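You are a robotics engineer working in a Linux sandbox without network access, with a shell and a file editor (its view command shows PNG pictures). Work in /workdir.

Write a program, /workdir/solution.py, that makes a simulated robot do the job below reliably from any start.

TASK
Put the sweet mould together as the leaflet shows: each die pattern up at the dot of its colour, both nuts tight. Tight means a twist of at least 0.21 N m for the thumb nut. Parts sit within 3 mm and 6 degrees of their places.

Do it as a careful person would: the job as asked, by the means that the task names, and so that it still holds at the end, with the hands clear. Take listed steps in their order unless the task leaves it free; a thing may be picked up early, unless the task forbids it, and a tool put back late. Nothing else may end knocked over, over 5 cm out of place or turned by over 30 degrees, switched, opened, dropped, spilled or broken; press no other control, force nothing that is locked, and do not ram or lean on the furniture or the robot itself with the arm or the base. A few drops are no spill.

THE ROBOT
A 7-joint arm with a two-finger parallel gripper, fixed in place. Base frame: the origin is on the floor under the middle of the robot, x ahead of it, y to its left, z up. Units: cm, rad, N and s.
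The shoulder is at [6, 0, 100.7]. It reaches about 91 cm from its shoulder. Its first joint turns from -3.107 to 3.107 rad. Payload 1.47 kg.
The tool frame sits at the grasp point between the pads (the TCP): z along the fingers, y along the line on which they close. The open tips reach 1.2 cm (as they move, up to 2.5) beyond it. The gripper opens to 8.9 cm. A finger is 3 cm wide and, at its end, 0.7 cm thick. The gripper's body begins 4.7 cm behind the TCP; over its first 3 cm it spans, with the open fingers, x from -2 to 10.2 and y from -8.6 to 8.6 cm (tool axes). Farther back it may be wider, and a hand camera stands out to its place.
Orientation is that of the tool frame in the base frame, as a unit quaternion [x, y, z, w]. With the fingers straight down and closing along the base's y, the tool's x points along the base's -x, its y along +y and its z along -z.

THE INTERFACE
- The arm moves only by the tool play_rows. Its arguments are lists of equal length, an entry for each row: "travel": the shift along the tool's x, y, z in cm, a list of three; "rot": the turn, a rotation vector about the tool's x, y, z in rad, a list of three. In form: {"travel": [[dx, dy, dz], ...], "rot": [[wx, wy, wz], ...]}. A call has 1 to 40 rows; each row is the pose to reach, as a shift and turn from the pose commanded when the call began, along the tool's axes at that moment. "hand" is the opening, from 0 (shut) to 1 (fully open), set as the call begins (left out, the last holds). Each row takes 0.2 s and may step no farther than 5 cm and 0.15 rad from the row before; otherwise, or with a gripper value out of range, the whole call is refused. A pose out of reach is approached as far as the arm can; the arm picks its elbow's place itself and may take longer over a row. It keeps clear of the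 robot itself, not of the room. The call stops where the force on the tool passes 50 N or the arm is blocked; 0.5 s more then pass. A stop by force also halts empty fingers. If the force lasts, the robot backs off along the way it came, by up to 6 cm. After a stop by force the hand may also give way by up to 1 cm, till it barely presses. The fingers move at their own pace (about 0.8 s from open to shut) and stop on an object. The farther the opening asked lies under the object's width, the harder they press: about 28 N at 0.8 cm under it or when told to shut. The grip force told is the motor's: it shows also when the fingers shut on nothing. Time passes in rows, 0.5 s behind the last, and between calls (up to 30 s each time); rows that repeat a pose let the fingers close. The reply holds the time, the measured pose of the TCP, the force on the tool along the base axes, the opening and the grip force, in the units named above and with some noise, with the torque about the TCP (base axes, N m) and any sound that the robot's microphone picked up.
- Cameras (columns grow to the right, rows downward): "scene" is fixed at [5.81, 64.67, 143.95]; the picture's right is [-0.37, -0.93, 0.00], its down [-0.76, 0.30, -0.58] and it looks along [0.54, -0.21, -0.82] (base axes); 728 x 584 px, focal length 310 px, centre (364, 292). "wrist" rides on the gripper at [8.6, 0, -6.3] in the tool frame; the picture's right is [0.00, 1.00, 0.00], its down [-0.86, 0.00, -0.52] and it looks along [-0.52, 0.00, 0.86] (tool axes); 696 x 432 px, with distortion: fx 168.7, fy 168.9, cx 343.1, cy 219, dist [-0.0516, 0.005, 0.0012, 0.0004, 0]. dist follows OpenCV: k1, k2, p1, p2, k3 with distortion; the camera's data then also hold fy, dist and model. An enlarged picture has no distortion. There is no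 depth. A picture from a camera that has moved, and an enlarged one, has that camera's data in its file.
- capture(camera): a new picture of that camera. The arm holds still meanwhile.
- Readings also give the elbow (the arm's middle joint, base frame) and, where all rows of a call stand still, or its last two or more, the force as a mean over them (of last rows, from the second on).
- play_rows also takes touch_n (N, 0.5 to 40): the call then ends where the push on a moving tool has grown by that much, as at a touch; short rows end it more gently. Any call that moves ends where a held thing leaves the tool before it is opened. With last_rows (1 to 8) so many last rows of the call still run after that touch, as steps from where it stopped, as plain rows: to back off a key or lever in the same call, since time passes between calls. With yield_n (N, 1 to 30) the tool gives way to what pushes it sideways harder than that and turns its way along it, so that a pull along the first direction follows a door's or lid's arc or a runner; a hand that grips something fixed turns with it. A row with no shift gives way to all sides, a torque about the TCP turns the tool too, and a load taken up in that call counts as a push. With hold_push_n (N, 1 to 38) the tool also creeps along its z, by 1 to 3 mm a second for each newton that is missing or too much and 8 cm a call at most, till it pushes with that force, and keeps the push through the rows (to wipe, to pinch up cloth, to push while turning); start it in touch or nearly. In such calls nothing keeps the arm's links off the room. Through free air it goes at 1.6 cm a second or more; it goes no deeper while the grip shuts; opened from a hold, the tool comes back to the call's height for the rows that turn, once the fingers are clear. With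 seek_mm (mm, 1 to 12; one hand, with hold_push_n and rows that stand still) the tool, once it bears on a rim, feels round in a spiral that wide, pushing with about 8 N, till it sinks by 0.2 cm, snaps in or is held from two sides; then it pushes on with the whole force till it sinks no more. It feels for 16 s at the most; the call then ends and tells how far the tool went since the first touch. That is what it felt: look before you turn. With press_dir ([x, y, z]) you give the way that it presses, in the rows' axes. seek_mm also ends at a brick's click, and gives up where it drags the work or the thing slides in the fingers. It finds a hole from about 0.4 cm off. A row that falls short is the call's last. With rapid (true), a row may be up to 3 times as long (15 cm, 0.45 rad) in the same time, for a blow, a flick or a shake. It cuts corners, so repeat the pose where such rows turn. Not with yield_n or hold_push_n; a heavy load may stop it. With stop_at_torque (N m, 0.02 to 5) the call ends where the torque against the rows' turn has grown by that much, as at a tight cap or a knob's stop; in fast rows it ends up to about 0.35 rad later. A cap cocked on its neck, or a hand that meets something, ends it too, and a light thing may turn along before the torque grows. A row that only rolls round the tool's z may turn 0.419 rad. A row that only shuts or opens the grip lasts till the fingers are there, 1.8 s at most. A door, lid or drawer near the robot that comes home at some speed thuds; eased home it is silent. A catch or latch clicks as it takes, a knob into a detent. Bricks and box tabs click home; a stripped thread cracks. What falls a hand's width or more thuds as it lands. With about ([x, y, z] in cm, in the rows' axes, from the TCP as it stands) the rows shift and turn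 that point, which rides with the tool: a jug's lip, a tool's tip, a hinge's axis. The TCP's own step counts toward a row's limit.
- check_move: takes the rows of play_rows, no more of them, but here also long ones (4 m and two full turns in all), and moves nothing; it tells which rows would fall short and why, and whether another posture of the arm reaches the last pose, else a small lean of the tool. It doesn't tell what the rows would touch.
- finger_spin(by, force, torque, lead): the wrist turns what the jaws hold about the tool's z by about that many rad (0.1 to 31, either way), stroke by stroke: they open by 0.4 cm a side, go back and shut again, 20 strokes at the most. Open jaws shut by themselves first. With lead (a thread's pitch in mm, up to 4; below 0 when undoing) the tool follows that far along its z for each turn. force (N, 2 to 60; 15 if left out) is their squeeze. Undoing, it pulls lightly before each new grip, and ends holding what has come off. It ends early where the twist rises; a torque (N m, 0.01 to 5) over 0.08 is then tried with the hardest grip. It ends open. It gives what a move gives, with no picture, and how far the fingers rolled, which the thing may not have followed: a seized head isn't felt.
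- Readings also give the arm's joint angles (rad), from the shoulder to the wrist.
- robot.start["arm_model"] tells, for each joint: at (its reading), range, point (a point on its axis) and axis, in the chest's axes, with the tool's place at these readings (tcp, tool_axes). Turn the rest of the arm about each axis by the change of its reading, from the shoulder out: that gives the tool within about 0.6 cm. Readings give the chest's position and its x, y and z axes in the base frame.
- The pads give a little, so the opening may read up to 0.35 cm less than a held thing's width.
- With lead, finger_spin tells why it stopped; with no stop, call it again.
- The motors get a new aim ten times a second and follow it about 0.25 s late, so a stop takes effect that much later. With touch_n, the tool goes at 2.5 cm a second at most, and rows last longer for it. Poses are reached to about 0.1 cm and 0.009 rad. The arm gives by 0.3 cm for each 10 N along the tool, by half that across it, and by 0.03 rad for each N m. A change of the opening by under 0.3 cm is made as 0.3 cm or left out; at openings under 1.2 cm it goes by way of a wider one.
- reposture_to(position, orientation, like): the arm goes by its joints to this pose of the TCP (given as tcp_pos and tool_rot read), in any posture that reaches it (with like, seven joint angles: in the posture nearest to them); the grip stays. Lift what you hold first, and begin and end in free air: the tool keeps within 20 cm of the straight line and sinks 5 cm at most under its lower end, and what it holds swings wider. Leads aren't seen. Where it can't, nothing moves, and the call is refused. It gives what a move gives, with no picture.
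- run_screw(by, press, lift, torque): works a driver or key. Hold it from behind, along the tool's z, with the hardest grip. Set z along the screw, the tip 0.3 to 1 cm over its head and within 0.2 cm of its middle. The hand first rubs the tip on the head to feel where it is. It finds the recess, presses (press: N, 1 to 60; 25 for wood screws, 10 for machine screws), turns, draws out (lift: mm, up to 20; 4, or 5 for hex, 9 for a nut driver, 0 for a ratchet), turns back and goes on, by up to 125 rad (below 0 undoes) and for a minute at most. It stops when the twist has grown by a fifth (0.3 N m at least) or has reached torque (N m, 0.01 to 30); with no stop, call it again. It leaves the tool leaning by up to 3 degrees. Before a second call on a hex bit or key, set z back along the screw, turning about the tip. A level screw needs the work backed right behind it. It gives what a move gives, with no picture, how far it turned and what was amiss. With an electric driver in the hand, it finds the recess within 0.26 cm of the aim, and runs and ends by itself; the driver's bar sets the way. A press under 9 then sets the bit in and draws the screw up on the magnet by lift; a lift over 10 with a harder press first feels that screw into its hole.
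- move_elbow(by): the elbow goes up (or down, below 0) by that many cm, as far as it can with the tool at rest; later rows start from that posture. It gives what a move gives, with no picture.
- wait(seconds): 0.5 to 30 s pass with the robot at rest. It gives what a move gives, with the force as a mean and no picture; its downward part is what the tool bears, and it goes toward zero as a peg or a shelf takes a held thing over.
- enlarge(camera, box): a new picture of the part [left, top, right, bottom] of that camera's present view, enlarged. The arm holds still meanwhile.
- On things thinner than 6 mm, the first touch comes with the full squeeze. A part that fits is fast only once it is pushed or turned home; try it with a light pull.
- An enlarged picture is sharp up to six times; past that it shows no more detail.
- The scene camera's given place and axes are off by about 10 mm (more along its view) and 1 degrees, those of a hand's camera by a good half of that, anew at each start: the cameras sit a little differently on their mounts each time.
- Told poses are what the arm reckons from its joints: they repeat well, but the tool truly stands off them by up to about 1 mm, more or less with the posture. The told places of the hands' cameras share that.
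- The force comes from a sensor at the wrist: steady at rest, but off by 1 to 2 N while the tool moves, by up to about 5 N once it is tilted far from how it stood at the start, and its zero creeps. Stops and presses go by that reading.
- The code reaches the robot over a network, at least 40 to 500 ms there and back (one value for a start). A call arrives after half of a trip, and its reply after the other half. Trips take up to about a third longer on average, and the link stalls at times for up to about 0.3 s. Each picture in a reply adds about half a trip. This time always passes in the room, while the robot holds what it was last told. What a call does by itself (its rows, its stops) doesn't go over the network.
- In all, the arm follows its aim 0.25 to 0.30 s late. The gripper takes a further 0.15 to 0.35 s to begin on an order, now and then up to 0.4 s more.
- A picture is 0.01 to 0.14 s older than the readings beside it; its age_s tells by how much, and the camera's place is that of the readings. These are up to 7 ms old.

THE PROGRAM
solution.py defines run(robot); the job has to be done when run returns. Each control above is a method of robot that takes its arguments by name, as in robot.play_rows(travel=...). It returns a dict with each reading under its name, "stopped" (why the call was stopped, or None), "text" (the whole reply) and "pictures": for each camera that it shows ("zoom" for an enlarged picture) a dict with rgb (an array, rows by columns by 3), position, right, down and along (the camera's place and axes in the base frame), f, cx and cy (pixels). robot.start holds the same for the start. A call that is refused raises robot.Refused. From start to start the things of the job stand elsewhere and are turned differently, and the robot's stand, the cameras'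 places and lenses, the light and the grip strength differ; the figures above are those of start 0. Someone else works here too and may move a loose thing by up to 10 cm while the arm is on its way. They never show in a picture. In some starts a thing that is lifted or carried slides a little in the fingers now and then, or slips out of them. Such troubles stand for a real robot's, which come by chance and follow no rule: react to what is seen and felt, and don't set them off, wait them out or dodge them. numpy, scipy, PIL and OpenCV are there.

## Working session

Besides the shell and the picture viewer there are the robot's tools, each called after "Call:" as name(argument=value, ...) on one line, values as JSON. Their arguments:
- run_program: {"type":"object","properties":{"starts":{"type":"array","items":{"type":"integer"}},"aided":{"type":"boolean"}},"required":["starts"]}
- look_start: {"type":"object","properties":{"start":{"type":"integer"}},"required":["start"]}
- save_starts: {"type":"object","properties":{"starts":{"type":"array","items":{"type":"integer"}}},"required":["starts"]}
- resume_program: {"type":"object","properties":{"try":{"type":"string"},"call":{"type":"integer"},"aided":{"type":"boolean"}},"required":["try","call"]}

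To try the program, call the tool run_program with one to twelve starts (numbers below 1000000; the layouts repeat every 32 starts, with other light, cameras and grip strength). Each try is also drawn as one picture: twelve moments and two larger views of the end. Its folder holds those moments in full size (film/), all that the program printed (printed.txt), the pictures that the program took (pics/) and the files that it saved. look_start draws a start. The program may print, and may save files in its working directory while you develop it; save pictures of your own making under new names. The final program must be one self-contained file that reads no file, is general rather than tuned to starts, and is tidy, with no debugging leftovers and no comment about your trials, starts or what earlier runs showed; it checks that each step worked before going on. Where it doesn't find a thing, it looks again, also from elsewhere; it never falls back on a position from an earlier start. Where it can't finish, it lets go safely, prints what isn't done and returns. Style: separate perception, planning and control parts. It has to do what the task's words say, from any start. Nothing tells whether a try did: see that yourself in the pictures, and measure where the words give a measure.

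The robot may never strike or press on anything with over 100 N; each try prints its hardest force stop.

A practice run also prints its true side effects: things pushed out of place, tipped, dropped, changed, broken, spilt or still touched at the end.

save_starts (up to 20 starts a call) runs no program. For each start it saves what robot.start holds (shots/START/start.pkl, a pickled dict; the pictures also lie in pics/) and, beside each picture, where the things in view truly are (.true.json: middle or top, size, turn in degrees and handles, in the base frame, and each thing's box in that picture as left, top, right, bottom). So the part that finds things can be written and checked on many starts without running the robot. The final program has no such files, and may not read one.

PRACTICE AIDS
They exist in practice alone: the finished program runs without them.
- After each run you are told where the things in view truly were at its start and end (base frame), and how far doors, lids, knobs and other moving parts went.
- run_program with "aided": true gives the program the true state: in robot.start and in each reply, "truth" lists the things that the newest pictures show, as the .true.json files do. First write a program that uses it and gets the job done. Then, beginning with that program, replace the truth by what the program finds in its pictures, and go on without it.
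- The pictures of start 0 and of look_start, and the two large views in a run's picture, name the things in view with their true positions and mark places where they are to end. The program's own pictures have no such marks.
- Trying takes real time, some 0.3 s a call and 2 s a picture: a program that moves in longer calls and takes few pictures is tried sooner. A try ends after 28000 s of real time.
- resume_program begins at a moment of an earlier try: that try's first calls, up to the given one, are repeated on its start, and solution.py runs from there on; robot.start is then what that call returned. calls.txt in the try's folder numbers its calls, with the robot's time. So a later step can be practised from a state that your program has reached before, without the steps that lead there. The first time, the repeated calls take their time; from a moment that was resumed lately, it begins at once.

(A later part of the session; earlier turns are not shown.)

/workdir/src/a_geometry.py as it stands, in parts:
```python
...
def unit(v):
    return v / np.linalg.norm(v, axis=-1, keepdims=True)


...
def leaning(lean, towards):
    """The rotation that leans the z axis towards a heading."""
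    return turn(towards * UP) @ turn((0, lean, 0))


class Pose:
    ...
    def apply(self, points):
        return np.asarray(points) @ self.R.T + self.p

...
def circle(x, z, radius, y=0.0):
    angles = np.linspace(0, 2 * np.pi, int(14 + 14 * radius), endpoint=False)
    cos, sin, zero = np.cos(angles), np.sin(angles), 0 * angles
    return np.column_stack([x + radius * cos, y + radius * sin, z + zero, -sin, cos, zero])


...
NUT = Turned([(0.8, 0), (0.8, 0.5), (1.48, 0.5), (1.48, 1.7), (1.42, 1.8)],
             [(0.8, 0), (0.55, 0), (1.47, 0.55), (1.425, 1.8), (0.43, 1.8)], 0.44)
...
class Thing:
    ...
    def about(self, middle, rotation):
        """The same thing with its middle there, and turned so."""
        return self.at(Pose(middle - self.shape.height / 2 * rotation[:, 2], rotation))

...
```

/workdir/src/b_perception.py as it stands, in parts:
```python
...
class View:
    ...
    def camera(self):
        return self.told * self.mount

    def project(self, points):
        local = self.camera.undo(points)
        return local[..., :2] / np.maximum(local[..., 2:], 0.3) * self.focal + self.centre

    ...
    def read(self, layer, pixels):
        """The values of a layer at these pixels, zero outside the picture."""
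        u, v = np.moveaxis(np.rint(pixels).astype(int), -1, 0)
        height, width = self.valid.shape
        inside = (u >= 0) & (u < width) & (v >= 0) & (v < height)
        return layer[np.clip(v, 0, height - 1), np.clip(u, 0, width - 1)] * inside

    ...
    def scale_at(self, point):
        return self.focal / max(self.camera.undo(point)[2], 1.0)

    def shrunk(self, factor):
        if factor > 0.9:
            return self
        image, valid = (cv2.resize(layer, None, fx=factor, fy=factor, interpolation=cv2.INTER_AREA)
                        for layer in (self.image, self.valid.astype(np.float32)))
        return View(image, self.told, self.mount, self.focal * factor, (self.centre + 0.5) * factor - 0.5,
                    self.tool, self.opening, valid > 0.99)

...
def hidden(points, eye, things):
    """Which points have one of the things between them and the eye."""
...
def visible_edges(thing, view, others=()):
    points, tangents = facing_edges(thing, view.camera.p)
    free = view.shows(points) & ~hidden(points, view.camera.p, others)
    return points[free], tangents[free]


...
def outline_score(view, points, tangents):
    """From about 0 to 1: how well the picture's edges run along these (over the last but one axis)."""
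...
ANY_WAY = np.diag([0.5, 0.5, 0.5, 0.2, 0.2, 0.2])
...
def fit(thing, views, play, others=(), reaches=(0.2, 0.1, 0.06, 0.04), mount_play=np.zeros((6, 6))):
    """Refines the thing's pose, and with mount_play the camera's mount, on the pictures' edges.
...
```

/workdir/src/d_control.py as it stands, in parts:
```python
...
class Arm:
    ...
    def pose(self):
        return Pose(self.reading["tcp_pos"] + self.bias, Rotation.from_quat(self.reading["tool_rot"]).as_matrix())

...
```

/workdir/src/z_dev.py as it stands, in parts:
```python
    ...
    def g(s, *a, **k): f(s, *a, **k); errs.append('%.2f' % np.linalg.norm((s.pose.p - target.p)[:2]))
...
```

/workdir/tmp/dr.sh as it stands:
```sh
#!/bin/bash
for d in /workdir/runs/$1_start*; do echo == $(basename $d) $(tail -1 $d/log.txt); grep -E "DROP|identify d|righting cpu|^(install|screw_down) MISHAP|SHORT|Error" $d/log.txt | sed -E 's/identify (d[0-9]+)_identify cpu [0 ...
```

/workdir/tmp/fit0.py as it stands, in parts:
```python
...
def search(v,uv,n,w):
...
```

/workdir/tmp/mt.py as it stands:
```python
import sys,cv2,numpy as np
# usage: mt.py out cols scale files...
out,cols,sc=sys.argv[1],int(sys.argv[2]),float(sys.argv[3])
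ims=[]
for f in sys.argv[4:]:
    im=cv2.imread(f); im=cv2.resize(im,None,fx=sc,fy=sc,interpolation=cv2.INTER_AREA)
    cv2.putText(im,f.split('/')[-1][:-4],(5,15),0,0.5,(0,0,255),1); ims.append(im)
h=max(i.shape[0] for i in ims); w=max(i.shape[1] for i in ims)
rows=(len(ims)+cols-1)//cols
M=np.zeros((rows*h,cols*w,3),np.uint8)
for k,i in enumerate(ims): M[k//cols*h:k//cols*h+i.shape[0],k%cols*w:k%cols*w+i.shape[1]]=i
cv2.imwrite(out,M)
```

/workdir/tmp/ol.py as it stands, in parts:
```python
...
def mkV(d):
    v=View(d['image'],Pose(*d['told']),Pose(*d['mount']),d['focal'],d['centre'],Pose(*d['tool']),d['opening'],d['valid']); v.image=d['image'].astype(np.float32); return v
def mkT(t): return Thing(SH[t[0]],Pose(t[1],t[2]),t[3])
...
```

```bash
cd /workdir && cat src/z_dev.py src/z_drop.py; cat tmp/sm.sh tmp/id.py tmp/ch.py tmp/ol.py tmp/ed.py; tmp/dr.sh 020 170
```

```text
# ---- dev only ----
import inspect, time, pickle, traceback
np.set_printoptions(precision=3, suppress=True, linewidth=200)
LOG = open('log.txt', 'w')
def log(*a): print(*a, file=LOG, flush=True)
ALLN = {DIE: 'die', PLATE: 'plate', NUT: 'thumb nut', PUSHER: 'pusher', BASE: 'base', LEAFLET: 'leaflet'}
DBG = dict(n=0, truth=None, arm=None, views=[])
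def callers(): return [f.function for f in inspect.stack(0)[2:8]]
def overlay(view, things, others=()):
    im = np.clip(view.image[:, :, ::-1] * 1.2, 0, 255).astype(np.uint8)
    for t in things:
        for u in view.project(visible_edges(t, view, others)[0]):
            if np.abs(u).max() < 5000: cv2.circle(im, (int(round(u[0] * 8)), int(round(u[1] * 8))), 8, (255, 0, 0), -1, cv2.LINE_AA, 3)
    return im
def truth_of(thing):
    T = [t for t in DBG['truth'] or [] if ALLN[thing.shape].split()[-1] in t['name']]
    if not T: return ''
    t = min(T, key=lambda t: np.linalg.norm(thing.middle - t['centre']))
    return 'truth-err %s tilt %s' % (np.round(thing.middle - t['centre'], 2), t['tilt'])
_is_there = is_there
def is_there(thing, view, others=()):
    ok = _is_there(thing, view, others); c = callers()
    if not any(x.startswith('find_') for x in c):
        tag = [x for x in c if x[0] != '<' and x not in ('locate', 'locate_in_hand', 'wrapped')][0]
        if (tag != 'refresh' or not ok) and 'locate_in_hand' not in c:
            DBG['n'] += 1; name = 'd%03d_%s_%s.jpg' % (DBG['n'], tag, ALLN[thing.shape].split()[-1])
            cv2.imwrite(name, overlay(view, [thing], others))
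            log('  see', name, 'OK' if ok else 'NO', '%.2f' % thing.score, thing.middle, 'lean %.3f' % thing.pose.lean, truth_of(thing))
    return ok
_play = Arm.play
def play(self, poses, opening=None, **options):
    stop = _play(self, poses, opening, **options); r = self.reading
    snd = [l for l in r['text'].split('\n') if 'sound' in l or 'hear' in l]
    if stop or options or snd or opening is not None and len(poses) == 1:
        log('  play', [x for x in callers() if x != 'wrapped'][:2], 't', r['t'], self.pose.p, 'F', r['ft_force'], 'Tz', r['wrist_torque'][2], 'w', r['width'], 'g', r['finger_force'], 'q7', r['joint angles'][6], (stop or '')[:70], snd)
    return stop
Arm.play = play
def traced(cls, name, after=None):
    f = getattr(cls, name)
    def wrapped(self, *a, **k):
        t0 = time.process_time(); log(name, 't', DBG['arm'].reading['t'], *[ALLN[x.shape] + str(x.middle) for x in a if isinstance(x, Thing)])
        try: r = f(self, *a, **k)
        except Mishap as e: log(name, 'MISHAP', e); raise
        if after: log(' ', name, 'cpu %.1f' % (time.process_time() - t0), after(self, r, *a))
        return r
    setattr(cls, name, wrapped)
traced(Scout, 'find_base', lambda s, r: (s.world.base.pose.p, s.world.base.score))
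traced(Scout, 'measure_base', lambda s, r: (r, s.world.base.pose.p, s.world.base.pose.yaw, s.camera.mount.p, Rotation.from_matrix(s.camera.mount.R).as_rotvec(), s.camera.on_tool.p, s.world.leaflet and (s.world.leaflet.pose.p, s.world.leaflet.score)))
traced(Scout, 'survey', lambda s, r: ' '.join('%s%s:%.2f' % (p.colour or ALLN[p.shape], np.round(p.middle[:2], 1), p.score) for p in s.world.loose))
traced(Planner, 'transfer', lambda s, r, part, *a: r and 'w %.1f open %.1f twists %.2f %.2f reach %.1f' % (r.hold.width, r.hold.opening, s.twist(part.pose * r.grasp), s.twist(r.goal * r.grasp), s.reach_left(part.pose * r.grasp)))
traced(Planner, 'stroke_range', lambda s, r, *a: r)
traced(Fitter, 'pick', lambda s, r, *a: s.in_hand.p)
traced(Fitter, 'line_up', lambda s, r, goal: (s.in_hand.p, s.held.pose.p - goal.p))
_settle = Arm.settle
def settle(self, target):
    errs = []; f = Arm.follow
    def g(s, *a, **k): f(s, *a, **k); errs.append('%.2f' % np.linalg.norm((s.pose.p - target.p)[:2]))
    Arm.follow = g
    try: _settle(self, target)
    finally: Arm.follow = f
    log('  settle', *errs)
Arm.settle = settle
_lih = locate_in_hand
def locate_in_hand(part, view, others):
    tool = view.tool; before = tool.inverse() * part.pose; ok = _lih(part, view, others); after = tool.inverse() * part.pose
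    _is_there(part, view, others); DBG['n'] += 1; name = 'd%03d_inhand.jpg' % DBG['n']; cv2.imwrite(name, overlay(view, [part], others))
    log('  see', name, 'OK' if ok else 'NO', '%.2f' % part.score, part.middle, 'lean %.3f' % part.pose.lean, truth_of(part))
    log('  inhand change', after.p - before.p, Rotation.from_matrix(after.R @ before.R.T).as_rotvec())
    return ok
traced(Fitter, 'tighten', lambda s, r, *a: r); traced(Planner, 'route', lambda s, r, st, tw, goal, op, load=None: load and 'n %d top %.1f bow %.1f' % (len(r), max(p.p[2] for p in r) - st.p[2], np.linalg.norm((r[len(r) // 2].p - (st.p + goal.p) / 2)[:2])))
traced(Fitter, 'set_down'); traced(Fitter, 'install'); traced(Fitter, 'screw_down'); traced(Fitter, 'let_go')
_init = Arm.__init__
def init(self, robot): _init(self, robot); DBG['arm'] = self
Arm.__init__ = init
class Spy:
    def __init__(s, r): s.r = r
    def __getattr__(s, k):
        a = getattr(s.r, k)
        if k != 'enlarge': return a
        def f(**kw):
            r = a(**kw); DBG['truth'] = r.get('truth'); return r
        return f
_run = run
def run(robot):
    try: _run(Spy(robot))
    except Exception: log(traceback.format_exc()); raise
    log('end t', DBG['arm'].reading['t'], 'cpu', time.process_time())
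traced(Planner, 'righting', lambda s, r, part: r and 'lean %.2f -> %.2f at %s w %.1f open %.1f toollean %.2f %.2f twists %.2f %.2f' % (part.pose.lean, r.goal.lean, r.goal.p, r.hold.width, r.hold.opening, np.pi - (part.pose * r.grasp).lean, np.pi - (r.goal * r.grasp).lean, s.twist(part.pose * r.grasp), s.twist(r.goal * r.grasp)))
traced(Fitter, 'turn_up')
_follow = Arm.follow
def follow(self, poses, *a, **k):
    try: _follow(self, poses, *a, **k)
    except Mishap as e:
        if "didn't get" in str(e): log('  SHORT', self.pose.p, poses[-1].p, self.reading['joint angles'], self.reading['text'].split('\n')[-2:])
        raise
Arm.follow = follow
def dump(tag, obj):
    DBG['n'] += 1; name = 'd%03d_%s' % (DBG['n'], tag); pickle.dump(obj, open(name + '.pkl', 'wb')); return name
def V(v): return dict(image=np.uint8(np.clip(v.image + .5, 0, 255)), told=(v.told.p, v.told.R), mount=(v.mount.p, v.mount.R), focal=v.focal, centre=v.centre, tool=(v.tool.p, v.tool.R), opening=v.opening, valid=v.valid)
def TH(t): return (ALLN[t.shape], t.pose.p, t.pose.R, t.colour)
_changed = changed_spots
def changed_spots(top, before, table_z):
    r = _changed(top, before, table_z); name = dump('changes', dict(top=V(top), before=V(before), z=table_z, truth=DBG['truth']))
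    im = np.uint8(top.image[:, :, ::-1]).copy()
    for k, u in enumerate(top.project(r)): cv2.putText(im, str(k), (int(u[0]), int(u[1])), 0, .7, (255, 0, 0), 2)
    cv2.imwrite(name + '.jpg', im); log('  changes', name, *np.round(r[:5, :2], 1))
    return r
_fs = find_stray
def find_stray(*a):
    r = _fs(*a); log('   stray', r.middle, '%.2f' % r.score); return r
_bf = best_fit
def best_fit(*a):
    r = _bf(*a); DBG['score'] = r.score; return r
_identify = identify
def identify(guess, views, others, table_z):
    name = dump('identify', dict(guess=TH(guess), views=[V(v) for v in views], others=[TH(o) for o in others], z=table_z, truth=DBG['truth']))
    t0 = time.process_time(); r = _identify(guess, views, others, table_z)
    log('  identify', name, 'cpu %.1f' % (time.process_time() - t0), 'guess', guess.middle, '%.2f lean %.0f' % (guess.score, np.degrees(guess.pose.lean)), '->', r and '%s %.2f lean %.0f %s' % (r.middle, DBG['score'], np.degrees(r.pose.lean), truth_of(r)) or 'NO %.2f ' % DBG['score'] + truth_of(guess))
    ims = [overlay(v, [r or guess], others) for v in views[1:]]
    cv2.imwrite(name + '.jpg', np.hstack([cv2.resize(i, (int(i.shape[1] * 300 / i.shape[0]), 300)) for i in ims]))
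    return r
_relief = relief
def relief(die, view):
    r = _relief(die, view)
    if r[1] > .3: log('    relief lean %.0f: %.2f facing %.2f' % (np.degrees(die.pose.lean), *r))
    return r
# ---- dev only: drops parts on purpose ----
RNG = np.random.default_rng(int(time.time())); DROPPED = {}
_carry = Mover.carry_over
def carry_over(self, goal, load):
    key = (load.kind, len(self.planner.world.fitted))
    if load.shape in DROP_SHAPES and 'seat' in callers() and DROPPED.get(key, 0) < 1:
        DROPPED[key] = DROPPED.get(key, 0) + 1
        route = self.route_to(goal, 0, load); w = self.planner.world
        rel = self.arm.aim.inverse() * load.pose
        fine = [q for a, b in zip(route, route[1:]) for q in line(a, b, .3)]
        near = [k for k, q in enumerate(fine) if np.isfinite(lift_needed(q * rel, load.shape.box * (.8, .8, 1), w.base.skin))]
        k = RNG.integers(near[0], len(fine) - 1)
        self.arm.follow(route[:1], 1.0); self.arm.follow(fine[:k:5] + [fine[k]], 1.6)
        log('DROP', ALLN[load.shape], w.base.pose.undo((self.arm.pose * rel).p), 'goal', w.base.pose.undo((goal * rel).p))
        self.arm.play([self.arm.aim] * 3, self.arm.width + 1.2); self.arm.rise(4); self.arm.set_opening(0)
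        raise Mishap('dropped on purpose')
    _carry(self, goal, load)
Mover.carry_over = carry_over
DROP_SHAPES = (DIE, NUT, PUSHER)
#!/bin/bash
# summary of a run number
for d in /workdir/runs/$1_start*; do echo "== $(basename $d) $(tail -1 $d/log.txt | cut -c1-60) g=$(grep "'set_opening', 'pick'" $d/log.txt | head -1 | sed 's/.* g //' | cut -d' ' -f1)"; grep -E "NO |MISHAP|Traceback|Error|left the|\['.*\]$" $d/log.txt | grep -v "\[\]$" | cut -c1-${2:-150} | head -${3:-14}; done
exec(open('tmp/ol.py').read())
ims=[]
_bf=best_fit
def best_fit(g,v,o,z):
    r=_bf(g,v,o,z); print('    ',' '.join('%.2f@%.0f'%(x.score,np.degrees(x.pose.lean)) for x in g)); return r
for f in sys.argv[1:]:
    d=pickle.load(open(f,'rb')); views=[mkV(v) for v in d['views']]; g=mkT(d['guess']); o=[mkT(t) for t in d['others']]
    views[0].valid=views[0].image.sum(2)>0
    t0=time.time(); r=identify(g,views,o,d['z'])
    print(f[5:],'%.1fs'%(time.time()-t0),g.colour or NM[g.shape],r and ('lean %.0f'%np.degrees(r.pose.lean),tr(r,d['truth'])))
    ii=[overlay(without(v,o),[r or g],o) for v in views[1:]]
    ims.append(np.hstack([cv2.resize(i,(330,220)) for i in ii]))
cv2.imwrite('tmp/m.jpg',np.vstack(ims[:6]))
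exec(open('tmp/ol.py').read())
for f in sys.argv[1:]:
    d=pickle.load(open(f,'rb')); top,before=mkV(d['top']),mkV(d['before'])
    t0=time.time(); sp=changed_spots(top,before,d['z']); print(f,'%.1f'%(time.time()-t0),len(sp))
    for s in sp[:6]:
        g=find_stray(Thing(DIE,ORIGIN),top,s,d['z']); print('  ',s,g.middle,'%.2f lean %.0f'%(g.score,np.degrees(g.pose.lean)),tr(g,d['truth']),'%.1f'%(time.time()-t0))
import pickle,glob,sys,time
exec(open('/workdir/src/a_geometry.py').read()); exec(open('/workdir/src/b_perception.py').read()); exec(open('/workdir/src/c_planning.py').read())
np.set_printoptions(precision=2,suppress=True,linewidth=200)
SH={'die':DIE,'plate':PLATE,'thumb nut':NUT,'pusher':PUSHER,'base':BASE,'leaflet':LEAFLET}; NM={v:k for k,v in SH.items()}
def mkV(d):
    v=View(d['image'],Pose(*d['told']),Pose(*d['mount']),d['focal'],d['centre'],Pose(*d['tool']),d['opening'],d['valid']); v.image=d['image'].astype(np.float32); return v
def mkT(t): return Thing(SH[t[0]],Pose(t[1],t[2]),t[3])
def overlay(view, things, others=()):
    im = np.clip(view.image[:, :, ::-1] * 1.2, 0, 255).astype(np.uint8); im[~view.valid]//=2
    for t in things:
        for u in view.project(visible_edges(t, view, others)[0]):
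            if np.abs(u).max() < 5000: cv2.circle(im, (int(round(u[0] * 8)), int(round(u[1] * 8))), 8, (255, 0, 0), -1, cv2.LINE_AA, 3)
    return im
def tr(thing,truth):
    T=[t for t in truth if NM[thing.shape].split()[-1] in t['name']]
    t=min(T,key=lambda t:np.linalg.norm(thing.middle-t['centre'])); return thing.middle-t['centre'],t['tilt']
def sub(f,*pairs):
    s=open(f).read()
    for a,b in zip(pairs[::2],pairs[1::2]):
        assert s.count(a)==1,(f,a,s.count(a))
        s=s.replace(a,b)
    open(f,'w').write(s)
def cut(f,a,b,new):
    s=open(f).read(); assert s.count(a)==1,(f,a,s.count(a)); i=s.index(a); j=s.index(b,i) if b else len(s)
    open(f,'w').write(s[:i]+new+s[j:])
G,P,L,C,J,D=['src/'+x+'.py' for x in 'a_geometry b_perception c_planning d_control e_job z_dev'.split()]
== 020_start11 end t 3446.5 cpu 1247.360545378
DROP die [-8.02 5.798 4.172] goal [-5.522 0.083 1.709]
install MISHAP dropped on purpose
 d016 0.90 lean 0 -> 0.85 lean 180 truth-err [-0.06 -0.09 -0.21] tilt 180
 righting cpu 26.2 lean 3.14 -> 1.77 at [34.038 52.714 76.077] w 3.6 open 4.3 toollean 0.75 0.62 twists 1.13 1.52
 d019 0.65 lean 91 -> 0.71 lean 90 truth-err [ 0.01 -0.16 -0.21] tilt 90
 righting cpu 5.9 lean 1.57 -> 0.20 at [36.681 51.78 74.17 ] w 3.6 open 4.3 toollean 0.45 0.92 twists -1.58 -1.57
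 d020 0.89 lean 0 -> 0.84 lean 0 truth-err [-0.05 -0.1 -0.25] tilt 0
DROP die [0.436 3.743 4.063] goal [-0.05 -0.019 1.648]
install MISHAP dropped on purpose
 d032 0.90 lean 19 -> 0.84 lean 0 truth-err [ 0.03 -0.13 -0.16] tilt 0
DROP die [7.153 4.772 7.378] goal [ 5.475 -0.118 1.688]
install MISHAP dropped on purpose
 d041 0.93 lean 0 -> 0.90 lean 180 truth-err [-0.09 -0.07 -0.2 ] tilt 180
 righting cpu 23.2 lean 3.14 -> 1.77 at [40.116 46.37 76.077] w 3.6 open 5.0 toollean 0.60 0.77 twists -1.37 -1.48
 d044 0.67 lean 12 -> 0.71 lean 90 truth-err [ 0. -0.08 -0.21] tilt 90
 righting cpu 6.5 lean 1.58 -> 0.20 at [38.14 49.208 74.17 ] w 3.6 open 5.0 toollean 0.45 0.93 twists -1.40 -1.53
 d045 0.90 lean 0 -> 0.90 lean 0 truth-err [-0.01 -0.16 -0.18] tilt 0
DROP thumb nut [-9.803 -5.631 7.081] goal [-10.498 -0.092 6.698]
install MISHAP dropped on purpose
 d063 0.78 lean 0 -> 0.67 lean 180 truth-err [-0.08 -0.08 -0.2 ] tilt 180
 righting cpu 0.3 lean 3.14 -> 3.14 at [17.338 38.373 75.636] w 3.0 open 4.3 toollean 0.00 0.00 twists -1.58 -1.28
 d065 0.83 lean 0 -> 0.68 lean 180 truth-err [-0.13 -0.12 -0.2 ] tilt 180
 righting cpu 0.7 lean 3.14 -> 3.14 at [20.356 37.99 75.636] w 3.0 open 4.3 toollean 0.00 0.00 twists -0.93 -0.69
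install MISHAP the held thing left the tool
 d067 0.89 lean 0 -> 0.68 lean 180 truth-err [-0.1 -0.13 -0.19] tilt 180
 righting cpu 1.5 lean 3.14 -> 3.14 at [16.254 37.879 75.636] w 3.0 open 4.3 toollean 0.00 0.00 twists -1.16 -1.83
 d069 0.82 lean 0 -> 0.71 lean 180 truth-err [-0.01 -0.1 -0.23] tilt 180
 righting cpu 0.2 None
 righting cpu 0.2 None
install MISHAP the hand can't get at it
 d078 0.78 lean 0 -> 0.65 lean 171 truth-err [-0.03 -0.17 -0.16] tilt 180
 righting cpu 1.2 lean 2.99 -> 2.99 at [19.393 37.747 75.826] w 3.0 open 4.3 toollean 0.00 0.00 twists 0.88 -0.71
 d080 0.88 lean 0 -> 0.68 lean 180 truth-err [-0.07 -0.16 -0.21] tilt 180
 righting cpu 0.6 lean 3.14 -> 3.14 at [16.742 37.987 75.636] w 3.0 open 4.3 toollean 0.00 0.00 twists -1.05 -1.30
 d082 0.83 lean 0 -> 0.72 lean 5 truth-err [-0.07 -0.03 -0.2 ] tilt 180
 righting cpu 1.1 lean 0.10 -> 0.00 at [19.849 37.877 73.836] w 3.0 open 4.3 toollean 0.15 0.05 twists 0.30 -0.17
 d084 0.90 lean 0 -> 0.68 lean 180 truth-err [-0.15 -0.05 -0.23] tilt 180
 righting cpu 0.2 None
install MISHAP the hand can't get at it
 d086 0.91 lean 0 -> 0.67 lean 172 truth-err [-0.02 -0.05 -0.05] tilt 180
 righting cpu 1.4 lean 2.99 -> 2.99 at [17.163 38.064 75.826] w 3.0 open 4.3 toollean 0.00 0.00 twists 1.32 1.33
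install MISHAP the held thing left the tool
 d088 0.87 lean 0 -> 0.70 lean 12 truth-err [-0.14 0.11 -0.2 ] tilt 180
 righting cpu 4.5 lean 0.20 -> 0.00 at [16.342 38.008 73.836] w 3.0 open 4.3 toollean 0.00 0.20 twists -1.71 -0.79
 d090 0.81 lean 0 -> 0.68 lean 12 truth-err [-0.24 0.16 -0.26] tilt 180
 righting cpu 3.8 lean 0.20 -> 0.00 at [19.286 37.967 73.836] w 3.0 open 4.3 toollean 0.15 0.05 twists 1.31 1.38
 d092 0.90 lean 0 -> 0.66 lean 17 truth-err [-0.24 0.13 -0.23] tilt 180
 righting cpu 1.0 lean 0.29 -> 0.00 at [15.793 37.998 73.836] w 3.0 open 4.3 toollean 0.15 0.14 twists 1.13 0.25
 d094 0.81 lean 0 -> 0.69 lean 14 truth-err [-0.21 -0.15 -0.19] tilt 180
 righting cpu 2.2 lean 0.24 -> 0.00 at [18.39 37.726 73.836] w 3.0 open 4.3 toollean 0.15 0.09 twists -0.84 -0.73
 d096 0.87 lean 0 -> 0.67 lean 170 
 righting cpu 0.7 lean 2.97 -> 2.97 at [15.814 37.875 75.851] w 3.0 open 4.3 toollean 0.00 0.00 twists -1.64 -1.84
install MISHAP the hand can't get at it
 d098 0.80 lean 0 -> 0.64 lean 171 truth-err [-0.04 0.04 -0.16] tilt 180
 righting cpu 1.3 lean 2.99 -> 2.99 at [18.623 37.69 75.831] w 3.0 open 4.3 toollean 0.00 0.00 twists -0.06 0.32
 d100 0.86 lean 0 -> 0.66 lean 173 truth-err [-0.15 -0.01 -0.13] tilt 180
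 righting cpu 1.0 lean 3.02 -> 3.02 at [15.779 37.93 75.795] w 3.0 open 4.3 toollean 0.00 0.00 twists -1.37 -1.32
DROP thumb nut [12.137 -5.576 8.151] goal [10.514 -0.004 6.602]
install MISHAP dropped on purpose
 d106 0.84 lean 0 -> 0.88 lean 0 truth-err [-0.09 -0.08 -0.06] tilt 0
DROP pusher [-6.134 -1.791 8.865] goal [-5.417 0.003 4.376]
install MISHAP dropped on purpose
 d121 0.77 lean 164 -> 0.70 lean 0 truth-err [-0.02 -0.09 -0.11] tilt 0
install MISHAP the held thing left the tool
 d132 0.68 lean 168 -> NO 0.02 truth-err [-1.42 1.21 -1.18] tilt 100
 d133 0.44 lean 27 -> NO -0.17 truth-err [ 7.82 -7.98 -0.91] tilt 0
 d141 0.68 lean 165 -> NO 0.20 truth-err [-1.77 1.31 -0.4 ] tilt 100
 d142 0.59 lean 167 -> NO -0.27 truth-err [-11.18 2.75 -0.6 ] tilt 100
install MISHAP it can't be found
 d144 0.81 lean 169 -> NO -0.03 truth-err [ 0.08 0.3 -1.72] tilt 0
 d145 0.70 lean 167 -> NO 0.21 truth-err [-1.15 1.71 -0.95] tilt 100
 d146 0.41 lean 164 -> NO 0.09 truth-err [-4.05 2.42 3.18] tilt 100
install MISHAP it can't be found
 d148 0.74 lean 170 -> NO -0.19 truth-err [ 0.34 -0.15 -1.63] tilt 0
 d149 0.66 lean 167 -> NO 0.18 truth-err [-1.19 1.67 -0.74] tilt 100
 d150 0.81 lean 151 -> NO -0.01 truth-err [-3.7 4.58 -2.13] tilt 0
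install MISHAP it can't be found
 d152 0.81 lean 169 -> NO -0.17 truth-err [ 0.1 0.19 -1.49] tilt 0
 d153 0.68 lean 167 -> NO 0.18 truth-err [-1.17 1.4 -0.92] tilt 100
 d154 0.59 lean 157 -> NO -0.06 truth-err [ 5.86 -3.65 -6.08] tilt 0
install MISHAP it can't be found
 d156 0.71 lean 164 -> NO 0.04 truth-err [ 0.46 0.2 -1.61] tilt 0
 d157 0.71 lean 166 -> NO -0.20 truth-err [-1.26 1.4 -0.77] tilt 100
install MISHAP it can't be found
 d159 0.81 lean 169 -> NO -0.14 truth-err [ 0.15 0.24 -1.71] tilt 0
 d160 0.72 lean 166 -> NO 0.10 truth-err [-1. 1.58 -1.03] tilt 100
 d161 0.61 lean 166 -> NO -0.20 truth-err [ 4.99 -2.75 -6.04] tilt 0
install MISHAP it can't be found
 d163 0.80 lean 167 -> NO -0.01 truth-err [ 0.36 0.08 -1.32] tilt 0
 d164 0.71 lean 167 -> NO 0.10 truth-err [-1.17 1.59 -0.67] tilt 100
install MISHAP it can't be found
== 020_start13 end t 1243.4 cpu 500.424946178
DROP die [-10.931 -5.377 4.827] goal [-5.509 0.08 1.644]
install MISHAP dropped on purpose
 d011 0.83 lean 0 -> NO 0.53 truth-err [-0.21 -0.17 -2.14] tilt 36
 d013 0.86 lean 31 -> 0.86 lean 34 truth-err [0.02 0.18 0.07] tilt 36
 righting cpu 15.2 lean 0.59 -> 0.00 at [27.832 55.18 74.057] w 3.6 open 5.0 toollean 0.15 0.44 twists -0.30 0.89
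 d014 0.90 lean 0 -> 0.87 lean 0 truth-err [0.07 0.14 0.04] tilt 0
DROP die [-1.977 4.095 5.646] goal [-0.007 -0.076 1.554]
install MISHAP dropped on purpose
 d026 0.82 lean 1 -> 0.87 lean 0 truth-err [0.08 0.12 0.09] tilt 0
DROP die [5.875 1.963 8.664] goal [5.491 0.013 1.53 ]
install MISHAP dropped on purpose
 d037 0.87 lean 1 -> 0.90 lean 0 truth-err [0.01 0.15 0.08] tilt 0
DROP thumb nut [-9.308 -4.247 8.687] goal [-10.425 -0.165 6.574]
install MISHAP dropped on purpose
 d053 0.93 lean 0 -> 0.62 lean 0 truth-err [-0.06 0.05 -0.14] tilt 180
install MISHAP the hand can't get at it
install MISHAP the hand can't get at it
install MISHAP the hand can't get at it
install MISHAP the hand can't get at it
install MISHAP the hand can't get at it
install MISHAP the hand can't get at it
install MISHAP the hand can't get at it
== 020_start33 end t 2005.2 cpu 633.885321717
DROP die [-7.976 4.257 7.355] goal [-5.469 0.03 1.638]
install MISHAP dropped on purpose
 d012 0.81 lean 29 -> 0.87 lean 0 truth-err [-0.01 0.12 -0.02] tilt 0
DROP die [-2.18 3.684 6.735] goal [-0.04 0.01 1.606]
install MISHAP dropped on purpose
 d023 0.86 lean 4 -> 0.89 lean 0 truth-err [-0.06 0.02 -0.02] tilt 0
DROP die [4.774 4.36 4.023] goal [5.478 0.059 1.557]
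install MISHAP dropped on purpose
 d034 0.84 lean 1 -> 0.90 lean 0 truth-err [-0.02 0.04 -0.01] tilt 0
DROP thumb nut [-8.951 -5.891 7.065] goal [-10.514 -0.042 6.626]
install MISHAP dropped on purpose
 d051 0.49 lean 145 -> NO 0.44 truth-err [ 0.05 -0. 0.03] tilt 90
 d060 0.50 lean 144 -> NO 0.26 truth-err [ 0.25 -0.74 2.58] tilt 90
 d061 0.43 lean 22 -> NO -0.06 truth-err [15.04 -5.53 -0.1 ] tilt 90
install MISHAP it can't be found
 d063 0.48 lean 144 -> NO 0.55 truth-err [ 0.29 -0.77 2.7 ] tilt 90
install MISHAP it can't be found
 d065 0.43 lean 10 -> NO -0.17 truth-err [-0.02 0.28 -1.16] tilt 0
 d066 0.48 lean 146 -> NO 0.49 truth-err [ 0.27 -0.79 2.78] tilt 90
install MISHAP it can't be found
 d068 0.41 lean 34 -> NO -0.13 truth-err [-0.47 0.14 -1.14] tilt 0
 d069 0.52 lean 53 -> NO 0.15 truth-err [30.33 -8.15 -5.34] tilt 0
install MISHAP it can't be found
 d071 0.57 lean 104 -> NO 0.17 truth-err [14.68 -8.45 -0.25] tilt 90
install MISHAP it can't be found
 d073 0.47 lean 141 -> NO 0.48 truth-err [ 0.03 0.06 -0.05] tilt 90
install MISHAP it can't be found
 d075 0.48 lean 26 -> NO -0.13 truth-err [ 0.15 2.98 -5.18] tilt 0
 d076 0.46 lean 114 -> 0.63 lean 92 truth-err [ 0.03 0.04 -0.03] tilt 90
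 righting cpu 13.7 lean 1.60 -> 1.57 at [30.151 38.239 75.433] w 3.0 open 4.3 toollean 0.15 0.12 twists -0.29 -0.51
 d078 0.41 lean 20 -> NO -0.32 truth-err [ 0.29 0.24 -1.21] tilt 0
 d079 0.50 lean 146 -> 0.59 lean 91 truth-err [-0.07 0.13 -0.02] tilt 90
 righting cpu 2.7 lean 1.59 -> 0.40 at [30.225 34.58 74.265] w 3.0 open 4.3 toollean 0.60 0.59 twists -0.51 -1.99
 d080 0.91 lean 0 -> 0.92 lean 0 truth-err [-0.07 0.07 0.03] tilt 0
DROP thumb nut [ 9.667 -5.568 8.247] goal [10.467 -0.006 6.554]
install MISHAP dropped on purpose
```

```bash
cd /workdir && ls runs/020_start11 | grep -E "d1(2[89]|3[0-5]|4[0-2])" ; python3 tmp/mt.py tmp/m.jpg 1 0.8 runs/020_start11/d132_identify.jpg runs/020_start11/d141_identify.jpg runs/020_start11/d063_identify.jpg runs/020_start33/d051_identify.jpg runs/020_start13/d053_identify.jpg; grep -c "left the tool" runs/0*/log.txt | grep -v ":0" | tr '\n' ' '
```

```text
d128_finds_pusher.jpg
d129_finds_pusher.jpg
d130_finds_pusher.jpg
d131_changes.jpg
d131_changes.pkl
d132_identify.jpg
d132_identify.pkl
d133_identify.jpg
d133_identify.pkl
d134_finds_pusher.jpg
d135_finds_pusher.jpg
d140_changes.jpg
d140_changes.pkl
d141_identify.jpg
d141_identify.pkl
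d142_identify.jpg
d142_identify.pkl
runs/014_start0/log.txt:1 runs/015_start0/log.txt:1 runs/015_start4/log.txt:1 runs/015_start6/log.txt:1 runs/015_start7/log.txt:1 runs/018_start10/log.txt:4 runs/018_start12/log.txt:4 runs/018_start13/log.txt:3 runs/018_start33/log.txt:2 runs/019_start13/log.txt:5 runs/020_start11/log.txt:8 
```

View /workdir/tmp/m.jpg

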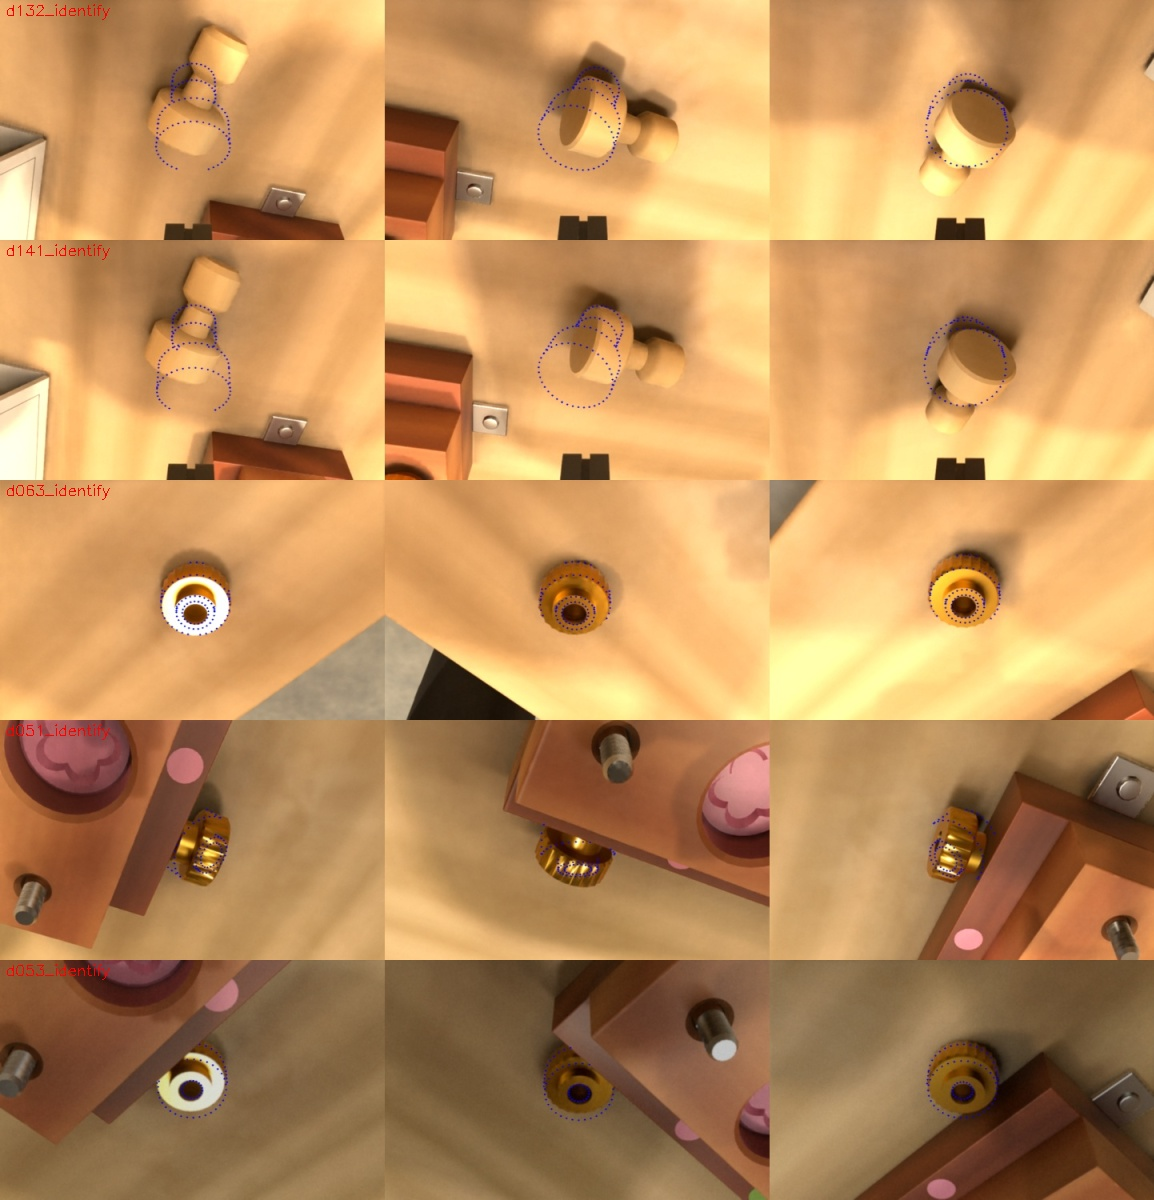

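```bash
cd /workdir && for f in runs/01[4-9]*/log.txt runs/020*/log.txt; do python3 - $f <<'E'
import sys,re
L=open(sys.argv[1]).read().split('\n'); last=None; part=None; n=0
for l in L:
    if l.startswith(('pick t','turn_up t')): part=l.split()[3].split('[')[0]
    if "'set_opening', 'pick'" in l or "'set_opening', 'grip'" in l:
        m=re.search(r" t ([\d.]+) \[([^\]]*)\]",l); last=(float(m[1]),list(map(float,m[2].split()))); n+=1
    if l.startswith('  play') and 'left the tool' in l:
        m=re.search(r" t ([\d.]+) \[([^\]]*)\]",l); p=list(map(float,m[2].split()))
        print(sys.argv[1][5:-8],part,'grip#',n,'dt %.1f'%(float(m[1])-last[0]),'dxy %.1f dz %.1f'%(((p[0]-last[1][0])**2+(p[1]-last[1][1])**2)**.5,p[2]-last[1][2]))
E
done; ls runs/ | tr '\n' ' ' | tail -c 900
```

```text
014_start0 die grip# 4 dt 4.5 dxy 11.9 dz 2.6
015_start0 thumb grip# 6 dt 2.2 dxy 0.1 dz 4.1
015_start4 die grip# 3 dt 3.3 dxy 8.6 dz 1.4
015_start6 thumb grip# 8 dt 3.6 dxy 8.2 dz 4.5
015_start7 pusher grip# 9 dt 6.1 dxy 19.4 dz 8.0
018_start10 die grip# 1 dt 3.4 dxy 7.8 dz 4.1
018_start10 die grip# 4 dt 4.2 dxy 12.7 dz 1.3
018_start12 die grip# 1 dt 4.3 dxy 15.1 dz 1.3
018_start12 die grip# 4 dt 3.7 dxy 8.4 dz 1.4
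018_start13 die grip# 2 dt 22.6 dxy 10.9 dz 2.0
018_start33 die grip# 1 dt 10.1 dxy 33.5 dz 8.6
019_start13 die grip# 4 dt 6.0 dxy 13.5 dz 2.0
019_start13 die grip# 4 dt 7.1 dxy 13.4 dz 3.5
020_start11 thumb grip# 15 dt 2.6 dxy 2.9 dz 1.5
020_start11 thumb grip# 21 dt 1.5 dxy 0.0 dz 1.7
020_start11 pusher grip# 33 dt 5.3 dxy 5.8 dz 4.2
002_start0 003_start0 004_start1 005_start1 006_start1 007_start1 008_start1 009_start1 010_start1 011_start0 012_start1 012_start10 012_start12 012_start13 012_start14 012_start2 012_start3 012_start4 012_start5 012_start6 012_start7 012_start8 013_start1 014_start0 014_start3 014_start6 014_start8 015_start0 015_start2 015_start3 015_start4 015_start5 015_start6 015_start7 015_start9 016_start3 017_start2 018_start10 018_start11 018_start12 018_start13 018_start14 018_start15 018_start33 018_start40 019_start13 019_start33 020_start11 020_start13 020_start33 
```

```bash
cd /workdir && cat > tmp/nv.py <<'E'
exec(open('tmp/ol.py').read())
ims=[]
for f in ['runs/020_start11/d063_identify.pkl','runs/020_start33/d076_identify.pkl','runs/020_start33/d079_identify.pkl','runs/020_start11/d132_identify.pkl']:
    d=pickle.load(open(f,'rb')); views=[mkV(v) for v in d['views']]; g=mkT(d['guess']); o=[mkT(t) for t in d['others']]
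    T=min([t for t in d['truth'] if NM[g.shape].split()[-1] in t['name']],key=lambda t:np.linalg.norm(g.middle-t['centre'])); print(T)
    row=[]
    for v in views[1:4]:
        c=v.project(np.array(T['centre'])); s=v.scale_at(np.array(T['centre'])); r=(2.2 if g.shape is NUT else 3.8)*s
        im=cv2.getRectSubPix(np.uint8(v.image[:,:,::-1]),(int(2*r),int(2*r)),(float(c[0]),float(c[1]))); row.append(cv2.resize(im,(280,280),interpolation=cv2.INTER_CUBIC))
    ims.append(np.hstack(row))
cv2.imwrite('tmp/m.jpg',np.vstack(ims))
E
python3 tmp/nv.py
```

```text
{'name': 'thumb nut', 'centre': [14.8, 38.0, 74.9], 'size': [3.0, 3.0, 1.8], 'yaw': 109.0, 'tilt': 180, 'foot_top_z': [74.0, 75.8]}
{'name': 'thumb nut', 'centre': [28.2, 43.2, 75.5], 'size': [3.0, 3.0, 1.8], 'yaw': 136.0, 'tilt': 90, 'foot_top_z': [73.7, 77.3]}
{'name': 'thumb nut', 'centre': [29.5, 37.5, 75.5], 'size': [3.0, 3.0, 1.8], 'yaw': 120.0, 'tilt': 90, 'foot_top_z': [73.8, 77.2]}
{'name': 'wooden pusher', 'centre': [51.5, 31.2, 75.6], 'size': [3.6, 3.6, 5.5], 'yaw': 175.0, 'tilt': 100, 'foot_top_z': [73.0, 78.2]}
```

View /workdir/tmp/m.jpg

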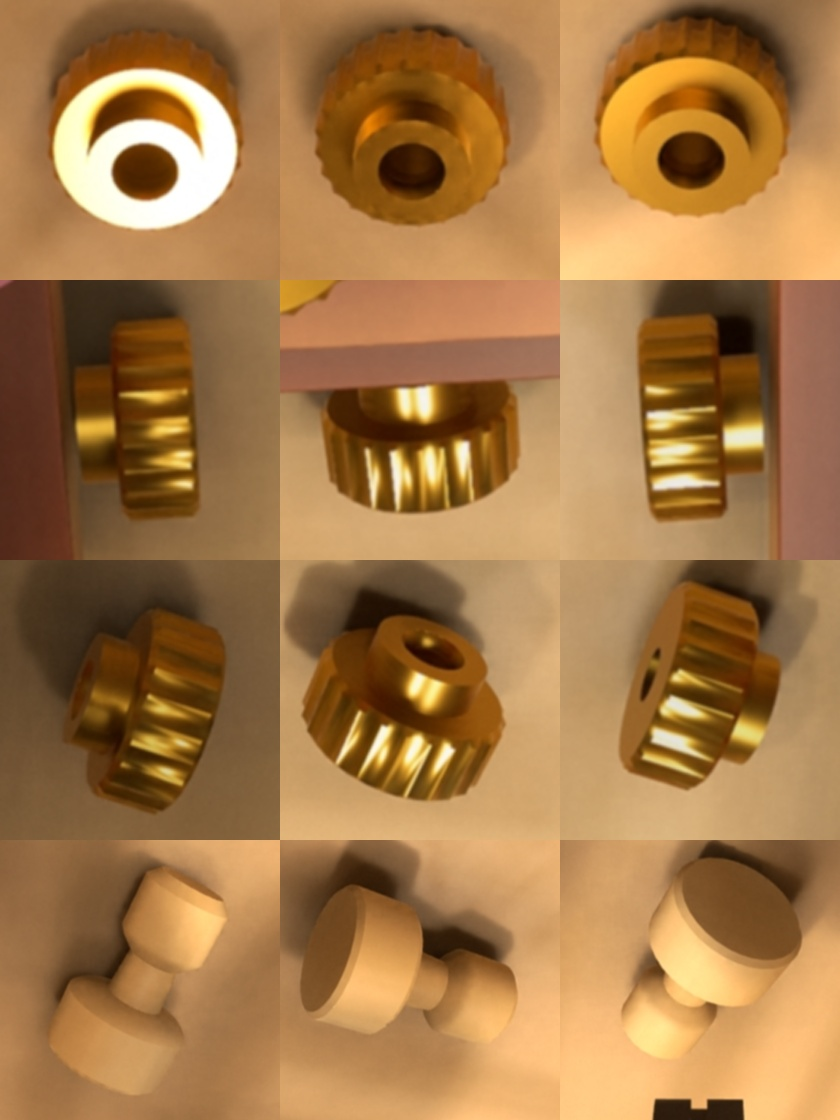

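```bash
cd /workdir && cat > tmp/prof.py <<'E'
exec(open('tmp/ol.py').read())
def load(f):
    d=pickle.load(open(f,'rb')); views=[mkV(v) for v in d['views']][1:]; g=mkT(d['guess']); o=[mkT(t) for t in d['others']]
    T=min([t for t in d['truth'] if NM[g.shape].split()[-1] in t['name']],key=lambda t:np.linalg.norm(g.middle-t['centre']))
    c=np.array(T['centre'])+(0,0,d['z']-74); best=None
    vs=[v.shrunk(12/v.scale_at(c)) for v in views]
    for a in np.arange(0,6.28,.15):
        t=g.about(c,leaning(np.radians(T['tilt']),a)); s=np.mean([outline_score(v,*visible_edges(t,v,o)) for v in vs])
        if best is None or s>best[0]: best=s,t
    t=best[1]; fit(t,views,ANY_WAY,o,(.3,.2,.1,.06)); return t,views,o
def rimfit(sets,r0,z0):
    out=[]
    for r in r0+np.arange(-.25,.26,.025):
        for z in z0+np.arange(-.3,.31,.025):
            e=circle(0,z,r); e0=circle(0,z0,r0); s=[];n=0
            for t,views,o in sets:
                for v in views:
                    ang=np.arctan2(e[:,1],e[:,0]); p0=t.pose.apply(np.column_stack([r0*np.cos(ang),r0*np.sin(ang),z0+0*ang]))
                    key=(id(v),len(e),r0,z0)
                    if key not in C: C[key]=~hidden(p0,v.camera.p,[t]+o)
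                    m=C[key]
                    if m.sum()>2:
                        P=t.pose.apply(e[m,:3]); px=v.project(P); al=v.project(P+.02*e[m,3:]@t.pose.R.T)-px; nrm=unit(al[:,::-1]*(1,-1))
                        g=np.linalg.norm(cv2.remap(v.image,np.float32(px+nrm)[None],None,1)-cv2.remap(v.image,np.float32(px-nrm)[None],None,1),axis=2)[0]
                        s+=list(np.minimum(g,25))
            out.append((np.mean(s),r,z))
    return max(out)
C={}
nuts=[load(f) for f in ['runs/020_start11/d063_identify.pkl','runs/020_start33/d076_identify.pkl','runs/020_start33/d079_identify.pkl','runs/020_start33/d080_identify.pkl']]
push=[load(f) for f in ['runs/020_start11/d132_identify.pkl','runs/020_start11/d121_identify.pkl']]
for r,z in [(0.8,0),(0.44,0),(1.48,.55),(1.43,1.8),(.43,1.8),(.8,.49)]: print('nut',r,z,np.round(rimfit(nuts,r,z),3))
for r,z in [(1.7,0),(1.8,.12),(1.8,1.7),(1.2,3.8),(1.2,5.2),(.9,5.5)]: print('push',r,z,np.round(rimfit(push,r,z),3))
ims=[]
for t,views,o in nuts[:3]+push[:1]:
    row=[]
    for v in views[:3]:
        c=v.project(t.middle); r=(2.2 if t.shape is NUT else 3.8)*v.scale_at(t.middle)
        im=cv2.resize(cv2.getRectSubPix(np.uint8(v.image[:,:,::-1]),(int(2*r),int(2*r)),(float(c[0]),float(c[1]))),(300,300),interpolation=cv2.INTER_CUBIC)
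        for u in (v.project(visible_edges(t,v,o)[0])-c)*300/int(2*r)+149.5: cv2.circle(im,(int(u[0]*8),int(u[1]*8)),10,(255,0,0),-1,cv2.LINE_AA,3)
        row.append(im)
    ims.append(np.hstack(row)); print(np.degrees(t.pose.lean),[round(float(outline_score(v.shrunk(15/v.scale_at(t.middle)),*visible_edges(t,v,o))),2) for v in views])
cv2.imwrite('tmp/m.jpg',np.vstack(ims))
E
python3 tmp/prof.py
```

```text
nut 0.8 0 [17.15  0.55  0.  ]
nut 0.44 0 [20.54  0.52  0.  ]
nut 1.48 0.55 [19.58  1.43  0.57]
nut 1.43 1.8 [23.11  1.43  1.8 ]
nut 0.43 1.8 [24.67  0.43  1.8 ]
nut 0.8 0.49 [16.27  0.9   0.59]
push 1.7 0 [21.28  1.65 -0.03]
push 1.8 0.12 [19.6   1.8   0.12]
push 1.8 1.7 [19.94  1.8   1.7 ]
push 1.2 3.8 [13.96  1.18  3.75]
push 1.2 5.2 [17.74  1.2   5.2 ]
push 0.9 5.5 [17.23  0.9   5.5 ]
176.85174048549328 [0.74, 0.56, 0.69]
91.3832594755969 [0.58, 0.77, 0.65]
90.69071386835391 [0.6, 0.65, 0.51]
100.0125869517357 [0.54, 0.53, 0.49]
```

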